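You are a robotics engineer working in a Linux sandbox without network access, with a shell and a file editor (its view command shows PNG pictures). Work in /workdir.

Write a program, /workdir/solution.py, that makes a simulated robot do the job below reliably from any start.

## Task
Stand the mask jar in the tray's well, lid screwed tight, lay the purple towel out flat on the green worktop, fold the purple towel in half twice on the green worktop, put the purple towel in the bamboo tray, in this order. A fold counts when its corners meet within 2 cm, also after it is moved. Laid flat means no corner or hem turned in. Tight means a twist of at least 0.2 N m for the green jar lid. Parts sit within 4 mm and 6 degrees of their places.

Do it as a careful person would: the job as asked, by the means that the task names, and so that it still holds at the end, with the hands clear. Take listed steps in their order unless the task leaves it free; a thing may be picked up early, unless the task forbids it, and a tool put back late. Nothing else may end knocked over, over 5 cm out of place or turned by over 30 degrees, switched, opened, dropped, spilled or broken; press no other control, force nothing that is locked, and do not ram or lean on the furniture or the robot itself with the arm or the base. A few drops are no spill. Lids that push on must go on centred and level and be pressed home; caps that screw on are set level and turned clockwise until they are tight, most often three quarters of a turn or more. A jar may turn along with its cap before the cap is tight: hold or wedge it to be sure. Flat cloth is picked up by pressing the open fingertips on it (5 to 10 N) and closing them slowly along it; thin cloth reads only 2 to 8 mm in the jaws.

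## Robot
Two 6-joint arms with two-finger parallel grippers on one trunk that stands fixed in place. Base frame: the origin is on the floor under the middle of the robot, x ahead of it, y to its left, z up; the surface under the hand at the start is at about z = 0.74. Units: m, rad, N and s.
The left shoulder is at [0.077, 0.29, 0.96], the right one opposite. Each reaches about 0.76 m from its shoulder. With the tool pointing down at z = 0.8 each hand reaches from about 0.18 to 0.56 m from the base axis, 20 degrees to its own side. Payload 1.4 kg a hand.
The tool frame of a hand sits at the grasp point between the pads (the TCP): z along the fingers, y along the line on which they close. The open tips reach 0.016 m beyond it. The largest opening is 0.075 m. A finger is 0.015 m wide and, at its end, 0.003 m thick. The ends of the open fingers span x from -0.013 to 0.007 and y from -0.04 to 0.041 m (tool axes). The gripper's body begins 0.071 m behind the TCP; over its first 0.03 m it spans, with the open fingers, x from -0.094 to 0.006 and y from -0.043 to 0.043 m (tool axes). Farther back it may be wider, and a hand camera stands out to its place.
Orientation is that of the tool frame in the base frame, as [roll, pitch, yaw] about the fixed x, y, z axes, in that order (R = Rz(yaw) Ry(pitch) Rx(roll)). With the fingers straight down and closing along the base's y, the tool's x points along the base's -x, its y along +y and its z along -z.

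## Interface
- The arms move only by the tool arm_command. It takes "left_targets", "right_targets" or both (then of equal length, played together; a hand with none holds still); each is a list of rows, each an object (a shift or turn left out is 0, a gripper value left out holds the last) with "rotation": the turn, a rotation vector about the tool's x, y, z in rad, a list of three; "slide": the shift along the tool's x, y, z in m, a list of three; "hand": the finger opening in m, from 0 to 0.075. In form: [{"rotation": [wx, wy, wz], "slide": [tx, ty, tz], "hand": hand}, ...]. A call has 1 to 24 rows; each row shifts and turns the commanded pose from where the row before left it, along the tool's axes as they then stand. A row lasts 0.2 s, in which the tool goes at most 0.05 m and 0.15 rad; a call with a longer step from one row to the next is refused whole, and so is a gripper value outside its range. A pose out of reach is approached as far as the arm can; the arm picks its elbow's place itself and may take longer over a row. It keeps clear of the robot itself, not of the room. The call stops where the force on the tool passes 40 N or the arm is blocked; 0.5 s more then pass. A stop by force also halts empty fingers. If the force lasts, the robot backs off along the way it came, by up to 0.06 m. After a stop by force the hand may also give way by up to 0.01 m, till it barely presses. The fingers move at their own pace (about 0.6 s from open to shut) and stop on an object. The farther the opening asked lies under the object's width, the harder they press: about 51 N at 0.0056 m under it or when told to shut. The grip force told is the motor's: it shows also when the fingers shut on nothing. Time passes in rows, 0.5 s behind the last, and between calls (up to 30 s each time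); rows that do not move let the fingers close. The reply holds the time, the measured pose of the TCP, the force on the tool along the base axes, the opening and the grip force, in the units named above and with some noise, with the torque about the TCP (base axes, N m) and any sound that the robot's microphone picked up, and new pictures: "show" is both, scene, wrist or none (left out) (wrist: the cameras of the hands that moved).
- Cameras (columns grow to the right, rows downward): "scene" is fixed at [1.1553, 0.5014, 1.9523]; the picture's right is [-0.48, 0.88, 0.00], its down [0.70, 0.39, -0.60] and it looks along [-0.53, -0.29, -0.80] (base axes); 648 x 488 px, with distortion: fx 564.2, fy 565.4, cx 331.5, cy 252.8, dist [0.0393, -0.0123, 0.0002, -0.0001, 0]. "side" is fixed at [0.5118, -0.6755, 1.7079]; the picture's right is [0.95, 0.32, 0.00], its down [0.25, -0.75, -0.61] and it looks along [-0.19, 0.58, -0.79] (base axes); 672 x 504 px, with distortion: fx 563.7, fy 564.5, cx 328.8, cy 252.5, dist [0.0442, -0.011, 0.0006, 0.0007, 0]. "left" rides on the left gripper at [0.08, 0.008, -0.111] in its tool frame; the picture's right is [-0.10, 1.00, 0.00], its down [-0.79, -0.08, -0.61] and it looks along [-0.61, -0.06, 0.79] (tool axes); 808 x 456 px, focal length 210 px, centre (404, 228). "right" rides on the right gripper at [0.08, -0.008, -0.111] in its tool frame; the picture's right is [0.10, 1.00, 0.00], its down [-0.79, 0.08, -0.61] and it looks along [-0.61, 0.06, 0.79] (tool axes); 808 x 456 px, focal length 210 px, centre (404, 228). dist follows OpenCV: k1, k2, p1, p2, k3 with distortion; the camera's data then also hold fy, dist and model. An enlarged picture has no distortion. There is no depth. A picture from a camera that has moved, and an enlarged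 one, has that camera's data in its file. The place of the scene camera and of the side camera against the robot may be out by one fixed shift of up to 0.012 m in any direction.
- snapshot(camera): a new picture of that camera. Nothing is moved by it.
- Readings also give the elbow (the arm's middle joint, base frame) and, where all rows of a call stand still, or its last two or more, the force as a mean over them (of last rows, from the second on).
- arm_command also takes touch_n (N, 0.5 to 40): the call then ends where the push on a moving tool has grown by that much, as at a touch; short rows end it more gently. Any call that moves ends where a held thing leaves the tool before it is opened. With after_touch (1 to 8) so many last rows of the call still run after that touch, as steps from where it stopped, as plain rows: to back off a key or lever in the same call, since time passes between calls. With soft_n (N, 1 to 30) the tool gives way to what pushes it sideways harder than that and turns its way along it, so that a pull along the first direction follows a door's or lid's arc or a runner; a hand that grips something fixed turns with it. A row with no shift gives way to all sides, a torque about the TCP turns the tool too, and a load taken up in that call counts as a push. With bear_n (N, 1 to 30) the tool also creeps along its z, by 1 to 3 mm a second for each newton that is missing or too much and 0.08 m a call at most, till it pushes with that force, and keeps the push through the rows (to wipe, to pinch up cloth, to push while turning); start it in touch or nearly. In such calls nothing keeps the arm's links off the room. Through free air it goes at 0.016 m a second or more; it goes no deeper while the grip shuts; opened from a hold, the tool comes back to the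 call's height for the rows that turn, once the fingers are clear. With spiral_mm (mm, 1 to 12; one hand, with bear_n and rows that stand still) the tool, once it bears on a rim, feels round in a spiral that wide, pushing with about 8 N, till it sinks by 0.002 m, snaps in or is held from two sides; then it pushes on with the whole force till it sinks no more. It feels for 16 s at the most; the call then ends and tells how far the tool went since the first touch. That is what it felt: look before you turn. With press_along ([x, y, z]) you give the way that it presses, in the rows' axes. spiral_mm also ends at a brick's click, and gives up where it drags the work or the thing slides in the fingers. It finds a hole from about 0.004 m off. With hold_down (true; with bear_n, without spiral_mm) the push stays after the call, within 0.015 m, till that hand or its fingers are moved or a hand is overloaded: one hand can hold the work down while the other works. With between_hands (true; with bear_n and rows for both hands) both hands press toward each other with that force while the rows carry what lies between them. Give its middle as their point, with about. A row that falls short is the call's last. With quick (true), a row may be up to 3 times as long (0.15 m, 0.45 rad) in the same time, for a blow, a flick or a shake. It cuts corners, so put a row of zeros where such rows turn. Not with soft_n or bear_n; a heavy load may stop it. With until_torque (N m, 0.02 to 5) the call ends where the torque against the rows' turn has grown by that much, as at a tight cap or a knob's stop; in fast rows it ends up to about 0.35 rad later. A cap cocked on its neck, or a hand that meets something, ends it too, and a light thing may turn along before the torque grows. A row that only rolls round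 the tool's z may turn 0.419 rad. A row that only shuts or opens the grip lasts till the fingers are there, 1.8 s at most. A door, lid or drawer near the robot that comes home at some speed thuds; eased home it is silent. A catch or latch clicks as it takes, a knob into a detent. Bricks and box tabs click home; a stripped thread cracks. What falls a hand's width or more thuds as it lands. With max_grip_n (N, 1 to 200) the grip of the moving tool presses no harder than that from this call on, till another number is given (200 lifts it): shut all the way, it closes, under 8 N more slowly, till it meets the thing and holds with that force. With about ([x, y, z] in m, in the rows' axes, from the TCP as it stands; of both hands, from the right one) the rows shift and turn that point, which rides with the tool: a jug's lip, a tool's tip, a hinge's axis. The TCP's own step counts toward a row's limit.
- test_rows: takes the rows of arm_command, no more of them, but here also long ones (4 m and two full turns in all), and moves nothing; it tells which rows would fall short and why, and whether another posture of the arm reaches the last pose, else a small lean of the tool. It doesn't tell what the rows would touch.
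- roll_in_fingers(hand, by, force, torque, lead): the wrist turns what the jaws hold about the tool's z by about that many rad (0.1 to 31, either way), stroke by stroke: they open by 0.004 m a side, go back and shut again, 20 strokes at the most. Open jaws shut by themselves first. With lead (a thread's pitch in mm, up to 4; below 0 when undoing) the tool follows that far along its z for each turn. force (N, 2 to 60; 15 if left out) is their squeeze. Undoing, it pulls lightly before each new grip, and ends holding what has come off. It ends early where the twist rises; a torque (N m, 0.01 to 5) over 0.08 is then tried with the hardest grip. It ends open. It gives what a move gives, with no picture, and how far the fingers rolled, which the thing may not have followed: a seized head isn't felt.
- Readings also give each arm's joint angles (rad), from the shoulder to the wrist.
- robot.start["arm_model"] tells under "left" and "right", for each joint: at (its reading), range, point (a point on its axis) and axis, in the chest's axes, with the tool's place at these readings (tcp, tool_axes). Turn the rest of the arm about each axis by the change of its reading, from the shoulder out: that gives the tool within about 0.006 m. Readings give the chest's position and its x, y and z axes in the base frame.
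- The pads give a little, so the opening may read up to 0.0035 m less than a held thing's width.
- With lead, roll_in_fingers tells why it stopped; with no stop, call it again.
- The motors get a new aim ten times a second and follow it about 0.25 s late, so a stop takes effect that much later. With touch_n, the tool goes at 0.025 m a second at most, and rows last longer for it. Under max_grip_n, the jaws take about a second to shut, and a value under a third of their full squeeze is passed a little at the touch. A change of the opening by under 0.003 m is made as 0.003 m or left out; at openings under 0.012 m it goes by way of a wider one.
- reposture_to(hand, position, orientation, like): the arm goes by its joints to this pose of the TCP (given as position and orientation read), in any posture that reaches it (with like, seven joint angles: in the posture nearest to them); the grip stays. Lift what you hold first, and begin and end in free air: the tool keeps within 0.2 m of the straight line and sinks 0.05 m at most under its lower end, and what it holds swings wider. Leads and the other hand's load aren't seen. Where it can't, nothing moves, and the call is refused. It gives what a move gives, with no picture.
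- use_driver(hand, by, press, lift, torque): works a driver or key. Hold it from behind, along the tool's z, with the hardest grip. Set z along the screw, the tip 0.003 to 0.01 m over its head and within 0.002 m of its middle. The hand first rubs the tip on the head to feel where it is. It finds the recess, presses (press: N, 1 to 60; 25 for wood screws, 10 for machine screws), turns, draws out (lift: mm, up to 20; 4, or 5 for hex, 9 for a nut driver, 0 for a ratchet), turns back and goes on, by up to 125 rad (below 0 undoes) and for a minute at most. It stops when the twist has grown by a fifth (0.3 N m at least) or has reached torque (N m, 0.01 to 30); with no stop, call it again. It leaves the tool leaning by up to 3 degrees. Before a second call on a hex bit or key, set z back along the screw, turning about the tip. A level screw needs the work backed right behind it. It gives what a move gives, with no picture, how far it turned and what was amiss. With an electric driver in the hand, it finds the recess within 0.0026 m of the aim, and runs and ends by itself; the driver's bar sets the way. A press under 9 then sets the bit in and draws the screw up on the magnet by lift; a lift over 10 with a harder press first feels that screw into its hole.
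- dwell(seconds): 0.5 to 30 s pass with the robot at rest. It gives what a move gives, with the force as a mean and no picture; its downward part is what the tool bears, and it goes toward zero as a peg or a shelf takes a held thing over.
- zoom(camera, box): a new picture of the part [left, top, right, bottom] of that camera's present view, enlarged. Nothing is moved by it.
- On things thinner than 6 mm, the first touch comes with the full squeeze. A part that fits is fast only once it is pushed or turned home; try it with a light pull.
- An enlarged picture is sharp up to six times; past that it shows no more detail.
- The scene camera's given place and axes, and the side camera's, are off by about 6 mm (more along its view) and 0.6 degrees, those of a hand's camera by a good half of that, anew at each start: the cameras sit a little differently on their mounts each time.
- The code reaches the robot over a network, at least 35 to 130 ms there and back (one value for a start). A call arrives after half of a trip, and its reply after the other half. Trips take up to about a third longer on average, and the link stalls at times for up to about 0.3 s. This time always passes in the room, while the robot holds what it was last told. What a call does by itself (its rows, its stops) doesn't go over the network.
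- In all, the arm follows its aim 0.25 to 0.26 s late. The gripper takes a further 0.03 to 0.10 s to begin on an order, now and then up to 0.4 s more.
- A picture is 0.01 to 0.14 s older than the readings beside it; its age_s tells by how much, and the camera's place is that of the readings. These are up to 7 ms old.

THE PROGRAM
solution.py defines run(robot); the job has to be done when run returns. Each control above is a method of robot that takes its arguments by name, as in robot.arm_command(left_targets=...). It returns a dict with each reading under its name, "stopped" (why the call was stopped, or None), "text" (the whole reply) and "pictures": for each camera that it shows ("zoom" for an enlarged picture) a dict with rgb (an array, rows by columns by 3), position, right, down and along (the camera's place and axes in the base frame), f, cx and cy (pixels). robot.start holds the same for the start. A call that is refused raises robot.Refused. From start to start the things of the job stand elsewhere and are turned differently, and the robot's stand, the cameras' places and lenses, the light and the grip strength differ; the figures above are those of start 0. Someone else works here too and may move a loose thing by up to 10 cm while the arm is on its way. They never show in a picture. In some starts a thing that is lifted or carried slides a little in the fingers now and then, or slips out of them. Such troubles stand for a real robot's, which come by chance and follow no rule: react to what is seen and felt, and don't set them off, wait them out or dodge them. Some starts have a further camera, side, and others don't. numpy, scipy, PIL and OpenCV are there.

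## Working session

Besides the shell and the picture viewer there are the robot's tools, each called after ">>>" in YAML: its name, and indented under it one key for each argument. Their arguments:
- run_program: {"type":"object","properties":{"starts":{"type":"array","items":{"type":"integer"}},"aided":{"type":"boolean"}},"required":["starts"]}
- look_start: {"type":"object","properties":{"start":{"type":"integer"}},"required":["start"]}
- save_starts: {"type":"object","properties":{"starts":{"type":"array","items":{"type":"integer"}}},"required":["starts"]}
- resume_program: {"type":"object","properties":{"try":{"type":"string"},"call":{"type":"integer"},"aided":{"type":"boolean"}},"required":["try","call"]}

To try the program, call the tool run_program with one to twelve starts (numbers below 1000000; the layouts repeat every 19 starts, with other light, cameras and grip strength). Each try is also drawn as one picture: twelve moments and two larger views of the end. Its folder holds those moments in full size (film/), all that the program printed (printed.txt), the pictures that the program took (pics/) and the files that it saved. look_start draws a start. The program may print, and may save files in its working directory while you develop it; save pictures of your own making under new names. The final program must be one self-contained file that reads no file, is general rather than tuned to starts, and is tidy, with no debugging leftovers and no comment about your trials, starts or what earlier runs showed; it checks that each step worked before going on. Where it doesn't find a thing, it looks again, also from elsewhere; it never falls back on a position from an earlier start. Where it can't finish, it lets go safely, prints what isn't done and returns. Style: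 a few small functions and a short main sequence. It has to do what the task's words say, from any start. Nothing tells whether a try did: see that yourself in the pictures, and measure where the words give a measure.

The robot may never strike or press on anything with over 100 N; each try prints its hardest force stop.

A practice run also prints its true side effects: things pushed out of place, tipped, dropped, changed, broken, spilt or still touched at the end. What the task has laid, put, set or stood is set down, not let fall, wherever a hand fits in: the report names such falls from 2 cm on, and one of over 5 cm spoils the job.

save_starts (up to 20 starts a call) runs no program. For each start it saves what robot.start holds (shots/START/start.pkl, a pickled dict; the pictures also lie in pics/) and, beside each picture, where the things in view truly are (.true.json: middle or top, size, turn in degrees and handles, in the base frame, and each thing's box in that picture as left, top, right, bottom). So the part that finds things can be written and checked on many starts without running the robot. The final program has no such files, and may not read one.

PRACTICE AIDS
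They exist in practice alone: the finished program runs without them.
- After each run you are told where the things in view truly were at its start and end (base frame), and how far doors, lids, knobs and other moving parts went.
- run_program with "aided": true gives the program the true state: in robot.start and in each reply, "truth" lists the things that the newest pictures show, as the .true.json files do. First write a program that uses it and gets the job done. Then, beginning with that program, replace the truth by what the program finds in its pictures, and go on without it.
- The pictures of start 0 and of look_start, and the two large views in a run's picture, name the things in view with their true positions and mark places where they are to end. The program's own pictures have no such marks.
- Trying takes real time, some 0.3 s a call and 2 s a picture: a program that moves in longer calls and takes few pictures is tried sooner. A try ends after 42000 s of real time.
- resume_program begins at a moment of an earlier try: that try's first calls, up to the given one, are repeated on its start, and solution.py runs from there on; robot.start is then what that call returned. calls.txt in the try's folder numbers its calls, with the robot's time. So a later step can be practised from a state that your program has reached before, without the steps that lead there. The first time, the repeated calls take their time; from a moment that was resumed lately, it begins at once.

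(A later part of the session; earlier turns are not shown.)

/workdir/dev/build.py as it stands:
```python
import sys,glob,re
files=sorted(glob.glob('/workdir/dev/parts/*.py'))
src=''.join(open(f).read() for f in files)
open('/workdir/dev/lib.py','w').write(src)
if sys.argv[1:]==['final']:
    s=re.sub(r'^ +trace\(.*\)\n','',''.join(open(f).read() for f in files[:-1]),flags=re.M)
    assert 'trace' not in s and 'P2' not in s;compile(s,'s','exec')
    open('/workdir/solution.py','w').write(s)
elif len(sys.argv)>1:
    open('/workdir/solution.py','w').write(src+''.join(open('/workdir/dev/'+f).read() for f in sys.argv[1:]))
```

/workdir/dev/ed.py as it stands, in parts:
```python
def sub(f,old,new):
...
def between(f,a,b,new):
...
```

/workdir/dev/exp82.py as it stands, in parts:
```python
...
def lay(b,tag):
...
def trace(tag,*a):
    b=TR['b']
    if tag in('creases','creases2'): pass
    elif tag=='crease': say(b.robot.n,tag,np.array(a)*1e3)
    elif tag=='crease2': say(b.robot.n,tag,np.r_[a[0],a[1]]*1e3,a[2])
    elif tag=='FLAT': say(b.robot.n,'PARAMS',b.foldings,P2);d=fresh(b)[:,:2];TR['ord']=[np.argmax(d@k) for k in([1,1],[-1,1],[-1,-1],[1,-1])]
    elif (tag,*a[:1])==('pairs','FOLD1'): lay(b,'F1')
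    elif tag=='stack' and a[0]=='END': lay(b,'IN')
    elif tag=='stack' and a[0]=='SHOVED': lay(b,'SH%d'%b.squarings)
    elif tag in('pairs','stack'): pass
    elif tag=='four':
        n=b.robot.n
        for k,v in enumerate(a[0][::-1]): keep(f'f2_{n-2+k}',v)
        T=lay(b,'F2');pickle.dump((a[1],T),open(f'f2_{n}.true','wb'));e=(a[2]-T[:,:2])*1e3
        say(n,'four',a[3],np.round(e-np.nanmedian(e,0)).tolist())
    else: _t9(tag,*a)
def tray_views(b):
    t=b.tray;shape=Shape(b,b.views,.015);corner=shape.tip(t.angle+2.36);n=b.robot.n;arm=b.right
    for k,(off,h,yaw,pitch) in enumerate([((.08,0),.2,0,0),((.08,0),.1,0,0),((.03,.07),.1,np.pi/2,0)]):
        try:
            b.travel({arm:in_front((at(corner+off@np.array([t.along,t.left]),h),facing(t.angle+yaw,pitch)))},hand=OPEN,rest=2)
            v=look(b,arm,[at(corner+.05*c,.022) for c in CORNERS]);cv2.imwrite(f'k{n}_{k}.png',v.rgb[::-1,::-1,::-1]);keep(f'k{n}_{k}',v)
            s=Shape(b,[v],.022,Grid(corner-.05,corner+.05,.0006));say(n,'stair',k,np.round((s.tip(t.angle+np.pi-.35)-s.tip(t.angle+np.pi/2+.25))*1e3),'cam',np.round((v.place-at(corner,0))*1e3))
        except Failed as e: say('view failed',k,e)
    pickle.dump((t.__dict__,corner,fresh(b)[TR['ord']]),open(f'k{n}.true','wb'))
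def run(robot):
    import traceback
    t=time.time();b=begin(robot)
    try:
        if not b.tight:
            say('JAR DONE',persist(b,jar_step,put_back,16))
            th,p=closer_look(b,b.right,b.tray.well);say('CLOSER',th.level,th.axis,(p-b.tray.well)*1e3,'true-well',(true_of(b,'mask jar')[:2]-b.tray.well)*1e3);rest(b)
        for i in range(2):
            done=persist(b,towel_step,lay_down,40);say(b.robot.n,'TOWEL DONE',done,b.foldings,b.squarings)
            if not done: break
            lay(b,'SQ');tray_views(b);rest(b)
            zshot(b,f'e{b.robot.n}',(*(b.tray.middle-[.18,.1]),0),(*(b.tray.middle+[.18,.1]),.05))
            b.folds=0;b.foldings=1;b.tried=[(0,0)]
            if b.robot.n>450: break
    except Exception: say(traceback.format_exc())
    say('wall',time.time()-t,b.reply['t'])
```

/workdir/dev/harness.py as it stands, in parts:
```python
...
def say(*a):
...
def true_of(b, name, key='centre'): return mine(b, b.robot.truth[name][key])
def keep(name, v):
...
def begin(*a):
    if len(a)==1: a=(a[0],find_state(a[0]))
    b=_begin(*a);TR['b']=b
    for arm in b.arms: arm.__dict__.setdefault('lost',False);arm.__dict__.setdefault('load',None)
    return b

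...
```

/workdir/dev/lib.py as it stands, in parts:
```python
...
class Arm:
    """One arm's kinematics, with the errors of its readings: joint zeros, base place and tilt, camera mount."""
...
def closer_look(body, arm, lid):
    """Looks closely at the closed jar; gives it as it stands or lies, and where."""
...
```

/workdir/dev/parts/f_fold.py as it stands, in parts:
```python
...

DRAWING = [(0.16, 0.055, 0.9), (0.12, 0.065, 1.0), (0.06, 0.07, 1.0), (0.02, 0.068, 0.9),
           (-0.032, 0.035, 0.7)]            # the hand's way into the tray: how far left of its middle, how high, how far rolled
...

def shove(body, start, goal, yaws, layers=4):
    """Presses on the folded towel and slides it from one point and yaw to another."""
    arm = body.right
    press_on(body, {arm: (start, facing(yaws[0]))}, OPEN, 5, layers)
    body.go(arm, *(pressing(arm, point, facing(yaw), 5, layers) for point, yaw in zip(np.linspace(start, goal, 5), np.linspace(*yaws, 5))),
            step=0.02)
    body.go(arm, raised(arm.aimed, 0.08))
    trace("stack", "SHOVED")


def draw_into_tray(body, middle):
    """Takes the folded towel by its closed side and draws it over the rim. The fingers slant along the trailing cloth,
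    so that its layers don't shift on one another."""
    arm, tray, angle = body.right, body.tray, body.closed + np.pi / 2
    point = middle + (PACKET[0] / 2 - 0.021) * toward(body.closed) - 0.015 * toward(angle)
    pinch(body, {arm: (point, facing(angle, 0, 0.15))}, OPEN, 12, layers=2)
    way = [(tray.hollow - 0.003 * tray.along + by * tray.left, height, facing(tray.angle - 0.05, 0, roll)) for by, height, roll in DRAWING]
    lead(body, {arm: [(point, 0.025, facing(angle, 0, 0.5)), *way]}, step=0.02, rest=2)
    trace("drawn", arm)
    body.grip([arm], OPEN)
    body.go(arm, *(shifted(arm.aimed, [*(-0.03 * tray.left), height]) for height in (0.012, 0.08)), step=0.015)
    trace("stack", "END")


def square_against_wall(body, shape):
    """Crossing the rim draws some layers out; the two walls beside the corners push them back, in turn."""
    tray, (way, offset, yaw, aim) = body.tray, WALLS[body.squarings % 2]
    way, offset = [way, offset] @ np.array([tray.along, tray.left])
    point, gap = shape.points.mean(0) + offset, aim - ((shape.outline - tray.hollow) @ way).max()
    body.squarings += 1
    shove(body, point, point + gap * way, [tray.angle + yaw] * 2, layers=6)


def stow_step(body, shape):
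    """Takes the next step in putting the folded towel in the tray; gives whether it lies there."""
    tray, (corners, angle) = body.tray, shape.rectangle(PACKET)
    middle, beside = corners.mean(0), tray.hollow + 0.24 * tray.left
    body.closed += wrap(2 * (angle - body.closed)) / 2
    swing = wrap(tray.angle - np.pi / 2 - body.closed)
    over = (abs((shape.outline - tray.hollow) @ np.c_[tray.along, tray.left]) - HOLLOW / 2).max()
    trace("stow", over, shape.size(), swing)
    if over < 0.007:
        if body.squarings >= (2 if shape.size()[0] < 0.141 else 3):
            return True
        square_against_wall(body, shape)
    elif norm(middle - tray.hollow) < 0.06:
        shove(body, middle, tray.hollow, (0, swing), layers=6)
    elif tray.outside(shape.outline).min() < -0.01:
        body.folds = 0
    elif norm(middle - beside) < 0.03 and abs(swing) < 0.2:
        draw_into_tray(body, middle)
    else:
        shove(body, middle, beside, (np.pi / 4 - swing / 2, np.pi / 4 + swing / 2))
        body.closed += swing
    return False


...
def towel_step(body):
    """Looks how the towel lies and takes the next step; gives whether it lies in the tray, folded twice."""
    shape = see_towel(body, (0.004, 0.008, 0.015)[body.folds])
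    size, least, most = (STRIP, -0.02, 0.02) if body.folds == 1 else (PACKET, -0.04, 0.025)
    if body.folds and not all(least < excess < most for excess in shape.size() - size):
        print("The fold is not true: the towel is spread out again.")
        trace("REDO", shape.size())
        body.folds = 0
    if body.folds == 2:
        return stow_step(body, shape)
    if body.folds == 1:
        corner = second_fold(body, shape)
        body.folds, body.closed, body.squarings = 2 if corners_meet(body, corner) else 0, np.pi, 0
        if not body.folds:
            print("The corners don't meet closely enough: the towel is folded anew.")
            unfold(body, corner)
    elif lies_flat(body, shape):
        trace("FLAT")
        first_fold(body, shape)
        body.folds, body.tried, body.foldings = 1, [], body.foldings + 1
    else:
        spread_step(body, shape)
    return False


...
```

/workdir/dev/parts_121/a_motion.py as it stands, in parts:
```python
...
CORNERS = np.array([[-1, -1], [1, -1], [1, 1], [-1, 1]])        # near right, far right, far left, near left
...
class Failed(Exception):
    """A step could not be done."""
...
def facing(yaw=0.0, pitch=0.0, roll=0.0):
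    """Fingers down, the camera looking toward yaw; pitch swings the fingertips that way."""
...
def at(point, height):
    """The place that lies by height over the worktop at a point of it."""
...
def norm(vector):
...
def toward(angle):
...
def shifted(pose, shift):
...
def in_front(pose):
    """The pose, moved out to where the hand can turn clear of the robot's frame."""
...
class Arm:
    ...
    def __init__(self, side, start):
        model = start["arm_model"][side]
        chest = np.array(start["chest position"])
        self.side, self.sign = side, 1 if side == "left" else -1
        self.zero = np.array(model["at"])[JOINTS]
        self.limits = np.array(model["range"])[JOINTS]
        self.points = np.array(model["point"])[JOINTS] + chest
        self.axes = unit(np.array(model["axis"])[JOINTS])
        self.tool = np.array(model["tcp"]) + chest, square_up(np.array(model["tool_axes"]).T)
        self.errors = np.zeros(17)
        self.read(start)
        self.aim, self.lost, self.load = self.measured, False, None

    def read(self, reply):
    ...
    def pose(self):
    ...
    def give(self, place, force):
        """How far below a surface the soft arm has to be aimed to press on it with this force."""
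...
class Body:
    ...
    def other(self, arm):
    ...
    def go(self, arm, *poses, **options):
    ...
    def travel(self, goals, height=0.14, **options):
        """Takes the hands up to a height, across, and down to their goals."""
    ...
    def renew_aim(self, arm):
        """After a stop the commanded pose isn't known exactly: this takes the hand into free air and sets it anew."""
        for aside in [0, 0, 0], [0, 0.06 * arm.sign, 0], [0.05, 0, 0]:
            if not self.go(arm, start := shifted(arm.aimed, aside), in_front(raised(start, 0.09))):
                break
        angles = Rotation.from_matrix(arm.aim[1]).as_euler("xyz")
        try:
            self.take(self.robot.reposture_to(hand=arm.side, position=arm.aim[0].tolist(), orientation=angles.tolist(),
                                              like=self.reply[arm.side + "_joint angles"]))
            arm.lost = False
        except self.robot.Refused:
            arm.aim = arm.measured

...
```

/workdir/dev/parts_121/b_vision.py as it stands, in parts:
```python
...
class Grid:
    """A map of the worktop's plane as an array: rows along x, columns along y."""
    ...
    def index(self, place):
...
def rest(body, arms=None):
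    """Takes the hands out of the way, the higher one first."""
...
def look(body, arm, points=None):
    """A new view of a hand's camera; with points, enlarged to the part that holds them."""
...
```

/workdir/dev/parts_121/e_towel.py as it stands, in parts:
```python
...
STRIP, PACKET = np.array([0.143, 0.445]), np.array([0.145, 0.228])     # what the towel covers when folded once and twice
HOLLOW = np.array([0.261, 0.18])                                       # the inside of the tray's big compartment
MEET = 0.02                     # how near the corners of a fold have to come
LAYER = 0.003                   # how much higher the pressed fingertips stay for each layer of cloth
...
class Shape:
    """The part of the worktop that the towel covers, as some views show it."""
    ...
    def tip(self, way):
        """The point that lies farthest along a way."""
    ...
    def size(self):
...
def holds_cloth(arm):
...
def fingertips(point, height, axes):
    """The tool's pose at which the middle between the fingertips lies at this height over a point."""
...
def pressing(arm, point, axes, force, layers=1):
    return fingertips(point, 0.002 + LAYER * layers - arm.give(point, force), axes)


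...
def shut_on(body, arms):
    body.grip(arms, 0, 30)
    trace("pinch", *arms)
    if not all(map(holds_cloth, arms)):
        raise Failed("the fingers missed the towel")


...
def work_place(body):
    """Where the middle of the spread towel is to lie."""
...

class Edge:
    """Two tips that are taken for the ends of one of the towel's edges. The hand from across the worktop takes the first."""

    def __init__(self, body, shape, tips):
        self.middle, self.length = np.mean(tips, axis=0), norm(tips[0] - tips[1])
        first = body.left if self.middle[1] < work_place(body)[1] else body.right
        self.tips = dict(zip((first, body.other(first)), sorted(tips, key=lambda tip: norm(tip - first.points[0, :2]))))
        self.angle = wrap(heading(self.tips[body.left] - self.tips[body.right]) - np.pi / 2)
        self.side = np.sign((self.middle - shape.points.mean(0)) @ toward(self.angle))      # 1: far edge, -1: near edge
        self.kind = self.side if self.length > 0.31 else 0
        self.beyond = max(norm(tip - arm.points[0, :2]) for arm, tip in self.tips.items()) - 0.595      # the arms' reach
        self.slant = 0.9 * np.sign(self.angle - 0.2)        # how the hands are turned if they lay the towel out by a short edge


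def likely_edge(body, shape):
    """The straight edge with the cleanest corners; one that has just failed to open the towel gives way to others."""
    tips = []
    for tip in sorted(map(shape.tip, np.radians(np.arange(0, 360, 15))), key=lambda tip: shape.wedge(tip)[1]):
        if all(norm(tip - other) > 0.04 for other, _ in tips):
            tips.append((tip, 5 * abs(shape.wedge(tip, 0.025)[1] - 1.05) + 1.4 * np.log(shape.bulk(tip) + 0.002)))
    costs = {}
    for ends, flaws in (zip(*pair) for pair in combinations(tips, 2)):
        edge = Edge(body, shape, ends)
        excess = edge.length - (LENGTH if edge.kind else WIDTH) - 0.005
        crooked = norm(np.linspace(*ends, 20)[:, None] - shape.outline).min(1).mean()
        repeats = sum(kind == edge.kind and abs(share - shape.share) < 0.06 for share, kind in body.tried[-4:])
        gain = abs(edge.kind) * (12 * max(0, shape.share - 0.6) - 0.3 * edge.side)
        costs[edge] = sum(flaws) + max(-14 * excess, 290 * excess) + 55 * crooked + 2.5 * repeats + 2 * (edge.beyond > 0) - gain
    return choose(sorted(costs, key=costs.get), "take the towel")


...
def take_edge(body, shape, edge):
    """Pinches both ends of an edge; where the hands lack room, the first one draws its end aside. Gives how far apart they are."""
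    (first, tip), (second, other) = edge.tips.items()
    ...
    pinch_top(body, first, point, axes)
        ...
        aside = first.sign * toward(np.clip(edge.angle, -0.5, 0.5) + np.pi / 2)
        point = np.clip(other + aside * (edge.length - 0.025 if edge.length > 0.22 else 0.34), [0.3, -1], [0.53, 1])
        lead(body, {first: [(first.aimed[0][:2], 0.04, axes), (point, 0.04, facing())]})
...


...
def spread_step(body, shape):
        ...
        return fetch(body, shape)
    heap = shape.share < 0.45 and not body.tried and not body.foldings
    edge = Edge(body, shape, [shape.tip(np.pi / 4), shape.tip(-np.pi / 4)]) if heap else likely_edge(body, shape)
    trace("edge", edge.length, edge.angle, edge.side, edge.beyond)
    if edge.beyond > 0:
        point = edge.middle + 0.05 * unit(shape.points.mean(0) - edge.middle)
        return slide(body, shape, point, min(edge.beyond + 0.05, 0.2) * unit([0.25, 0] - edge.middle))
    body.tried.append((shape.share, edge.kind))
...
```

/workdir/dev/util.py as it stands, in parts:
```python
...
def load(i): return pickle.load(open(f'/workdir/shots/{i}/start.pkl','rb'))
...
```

```bash
cd /workdir/dev; cp -r parts parts_130; grep -n "^REST\|^SURVEY" -A2 parts/b_vision.py | head; cat > e_.py <<'EOF'
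from ed import *
# pressing deeper after a miss
sub("a_motion.py","self.aim, self.lost, self.load = self.measured, False, None","self.aim, self.lost, self.load, self.misses = self.measured, False, None, 0")
sub("e_towel.py",'''    return fingertips(point, 0.002 + LAYER * layers - arm.give(point, force), axes)''',
'''    """The pose that presses the fingertips on the cloth; it lies deeper after a pinch that has missed."""
    return fingertips(point, 0.002 + LAYER * (layers - min(arm.misses, 3)) - arm.give(point, force), axes)''')
sub("e_towel.py",'''    if not all(map(holds_cloth, arms)):
        raise Failed("the fingers missed the towel")''','''    for arm in arms:
        arm.misses = 0 if holds_cloth(arm) else arm.misses + 1
    if any(arm.misses for arm in arms):
        raise Failed("the fingers missed the towel")''')
# clear of the other arm
sub("a_motion.py",'''                break
        angles = Rotation''','''                break
        if norm(arm.pose[0] - self.other(arm).pose[0]) < 0.3:
            self.go(arm, shifted(arm.aimed, [0, 0.06 * arm.sign, 0]))
        angles = Rotation''')
# edges
between("e_towel.py","class Edge:","        self.angle = wrap",'''class Edge:
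    """Two tips that are taken for the ends of one of the towel's edges. The hand from across the worktop goes first."""

    def __init__(self, body, shape, tips):
        self.middle, self.length = np.mean(tips, axis=0), norm(tips[0] - tips[1])
        arms = body.arms if self.middle[1] < work_place(body)[1] else body.arms[::-1]
        shoulders = np.array([arm.points[0, :2] for arm in arms])
        tips = min(tips, tips[::-1], key=lambda order: norm(order - shoulders).max())
        self.tips = dict(zip(arms, tips))
''')
between("e_towel.py","        self.beyond = max(","        self.slant",'''        self.beyond = norm(tips - shoulders).max() - 0.595      # the arms' reach
        self.room = np.percentile(shape.points[:, 0], 3) - body.worktop.near        # to slide the towel nearer
''')
sub("e_towel.py","        costs[edge] = sum(flaws) + max(-14 * excess, 290 * excess) + 55 * crooked + 2.5 * repeats + 2 * (edge.beyond > 0) - gain",
'''        far = (edge.beyond > 0) * (2 if edge.beyond + 0.01 < edge.room else 50)
        costs[edge] = sum(flaws) + max(-14 * excess, 290 * excess) + 55 * crooked + 2.5 * repeats + far - gain''')
sub("e_towel.py",'''    heap = shape.share < 0.45 and not body.tried and not body.foldings
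    edge = Edge(body, shape, [shape.tip(np.pi / 4), shape.tip(-np.pi / 4)]) if heap else likely_edge(body, shape)
''','''    edge = Edge(body, shape, [shape.tip(np.pi / 4), shape.tip(-np.pi / 4)])
    if shape.share > 0.45 or body.tried or body.foldings or edge.beyond + 0.01 > edge.room:
        edge = likely_edge(body, shape)
''')
sub("e_towel.py","min(edge.beyond + 0.05, 0.2) *","min(edge.beyond + 0.05, edge.room, 0.2) *")
sub("e_towel.py","        point = np.clip(other + aside * (edge.length - 0.025 if edge.length > 0.22 else 0.34), [0.3, -1], [0.53, 1])",
'''        point = other + aside * (edge.length - 0.025 if edge.length > 0.22 else 0.34)
        point[0] = np.clip(point[0], max(0.3, body.worktop.near + 0.07), 0.53)''')
# into the tray
between("f_fold.py","DRAWING = ","def shove",'''DRAWING = [(0.16, 0.055, 0.8), (0.12, 0.065, 0.9), (0.06, 0.07, 0.9), (0.02, 0.066, 0.8),
           (-0.032, 0.035, 0.6)]            # the hand's way into the tray: how far left of its middle, how high, how far rolled


''')
sub("f_fold.py","toward(body.closed) - 0.015 * toward(angle)","toward(body.closed) - 0.025 * toward(angle)")
sub("f_fold.py","    way = [(tray.hollow - 0.003 * tray.along + by * tray.left, height, facing(tray.angle - 0.05, 0, roll)) for by, height, roll in DRAWING]",
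"    goal = tray.hollow - 0.015 * tray.along\n    way = [(goal + by * tray.left, height, facing(tray.angle - 0.09, 0, roll)) for by, height, roll in DRAWING]")
between("f_fold.py","def square_against_wall","def stow_step",'''def square_against_wall(body, shape):
    """Crossing the rim draws the lower layers out; the wall beside the open side pushes them back."""
    tray = body.tray
    point, gap = shape.points.mean(0) - 0.02 * tray.left, HOLLOW[1] / 2 - ((shape.outline - tray.hollow) @ tray.left).max()
    body.squarings += 1
    shove(body, point, point + (gap + 0.03) * tray.left, [tray.angle + np.pi / 2] * 2, layers=6)


def corners_still_meet(body, shape):
    """Whether the corners that show from above meet, with the folded towel in the tray."""
    arm, tray = body.right, body.tray
    corner = shape.tip(tray.angle + 2.36)
    body.travel({arm: in_front((at(corner + 0.08 * tray.along, 0.14), facing(tray.angle)))}, rest=2)
    view = look(body, arm, [at(corner + 0.05 * one, 0.022) for one in CORNERS])
    shape = Shape(body, [view], 0.022, Grid(corner - 0.05, corner + 0.05, 0.0006))
    trace("stair", view, shape.tip(tray.angle + 2.79) - shape.tip(tray.angle + 1.82))
    return norm(shape.tip(tray.angle + 2.79) - shape.tip(tray.angle + 1.82)) < MEET


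''')
between("f_fold.py","    if over < 0.007:","    elif norm(middle - tray.hollow)",'''    if over < 0.007 and body.squarings < (1 if shape.size()[0] < 0.141 else 2):
        square_against_wall(body, shape)
    elif over < 0.007:
        if corners_still_meet(body, shape):
            return True
        print("The corners have come apart: the towel is folded anew.")
        body.folds = 0
''')
sub("f_fold.py","(PACKET, -0.04, 0.025)","(PACKET, -0.04, 0.04)")
sub("f_fold.py",'''    size, least, most = (STRIP, -0.02, 0.02) if body.folds == 1 else (PACKET, -0.04, 0.04)
    if body.folds and not all(least < excess < most for excess in shape.size() - size):''','''    size, play = (STRIP, 0.02) if body.folds == 1 else (PACKET, 0.04)
    if body.folds and abs(shape.size() - size).max() > play:''')
EOF
python3 e_.py
python3 - <<'EOF'
s=open('/workdir/dev/exp82.py').read()
i=s.index('def tray_views');j=s.index('def run')
s=s[:i]+s[j:]
s=s.replace("lay(b,'SQ');tray_views(b);rest(b)","pass").replace("""            th,p=closer_look(b,b.right,b.tray.well);say('CLOSER',th.level,th.axis,(p-b.tray.well)*1e3,'true-well',(true_of(b,'mask jar')[:2]-b.tray.well)*1e3);rest(b)\n""","")
s=s.replace("    elif tag=='four':","    elif tag=='stair': n=b.robot.n;cv2.imwrite(f'k{n}.png',a[0].rgb[::-1,::-1,::-1]);keep(f'k{n}',a[0]);say(n,'stair',np.round(a[1]*1e3),round(norm(a[1])*1e3));lay(b,'SQ')\n    elif tag=='four':")
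s=s.replace("lay_down,40)","lay_down,50)")
open('/workdir/dev/exp83.py','w').write(s)
EOF
python3 build.py final; python3 lint.py; python3 build.py harness.py exp83.py
```

```text
147:SURVEY = [((0.28, 0.28, 0.98), (0.0, 0.0, 0.0)), ((0.38, 0.15, 0.96), (-0.4, 0.0, 0.0)),
148-          ((0.46, 0.24, 0.92), (-0.9, 0.0, 0.0)), ((0.47, 0.32, 0.97), (-0.1, 0.2, 0.0)),
149-          ((0.38, 0.33, 0.95), (0.7, 0.0, 0.0)), ((0.36, 0.22, 0.93), (0.3, 0.35, 0.2)),
--
151:REST = (0.28, 0.41, 0.99), (-0.25, 0.0, 0.0)
152-FINGERTIPS = np.array([[0.0042, -0.0395, 0.016], [0.0045, 0.0391, 0.016]])   # as the camera sees the open fingers' ends
153-ERROR_SIZES = np.r_[[0.007] * 3, [0.05] * 3, [0.015] * 3, [0.01] * 2, [0.005] * 3, [0.005] * 3]
unused globals ['run']
unused attrs set()
send UNDEFINED {'refusal'}
calibrate long 61
persist UNDEFINED {'mishap'}
1848 lines; >130: 17 max 146 functions 193
```

```bash
cd /workdir/dev; sed -i "s/arm.__dict__.setdefault('load',None)/arm.__dict__.setdefault('load',None);arm.__dict__.setdefault('misses',0)/" harness.py; python3 build.py harness.py exp83.py; cat > t_.py <<'EOF'
import pickle,glob,sys
exec(open('lib.py').read())
trace=lambda *a:None
class B: pass
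b=B();st=pickle.load(open(glob.glob('/workdir/shots/*/start.pkl')[0],'rb'))
b.left,b.right=b.arms=Arm('left',st),Arm('right',st);b.worktop=B();b.worktop.near=.18;b.tray=B();b.tray.middle=np.array([.387,-.298])
s=B();s.points=np.random.rand(1000,2)*[.34,.4]+[.265,-.13]
for t in([np.array([.322,-.131]),np.array([.605,.19])],(np.array([.62,0]),np.array([.67,.13]))):
    e=Edge(b,s,t);print({a.side:v for a,v in e.tips.items()},e.angle,e.side,e.beyond,e.room)
EOF
python3 t_.py
```

```text
{'left': array([0.605, 0.19 ]), 'right': array([ 0.322, -0.131])} -0.7225670672982791 1.0 -0.039107915148992256 0.09783489995185268
{'left': array([0.67, 0.13]), 'right': array([0.62, 0.  ])} -0.36717383381821955 1.0 0.04020706072901925 0.09783489995185268
```

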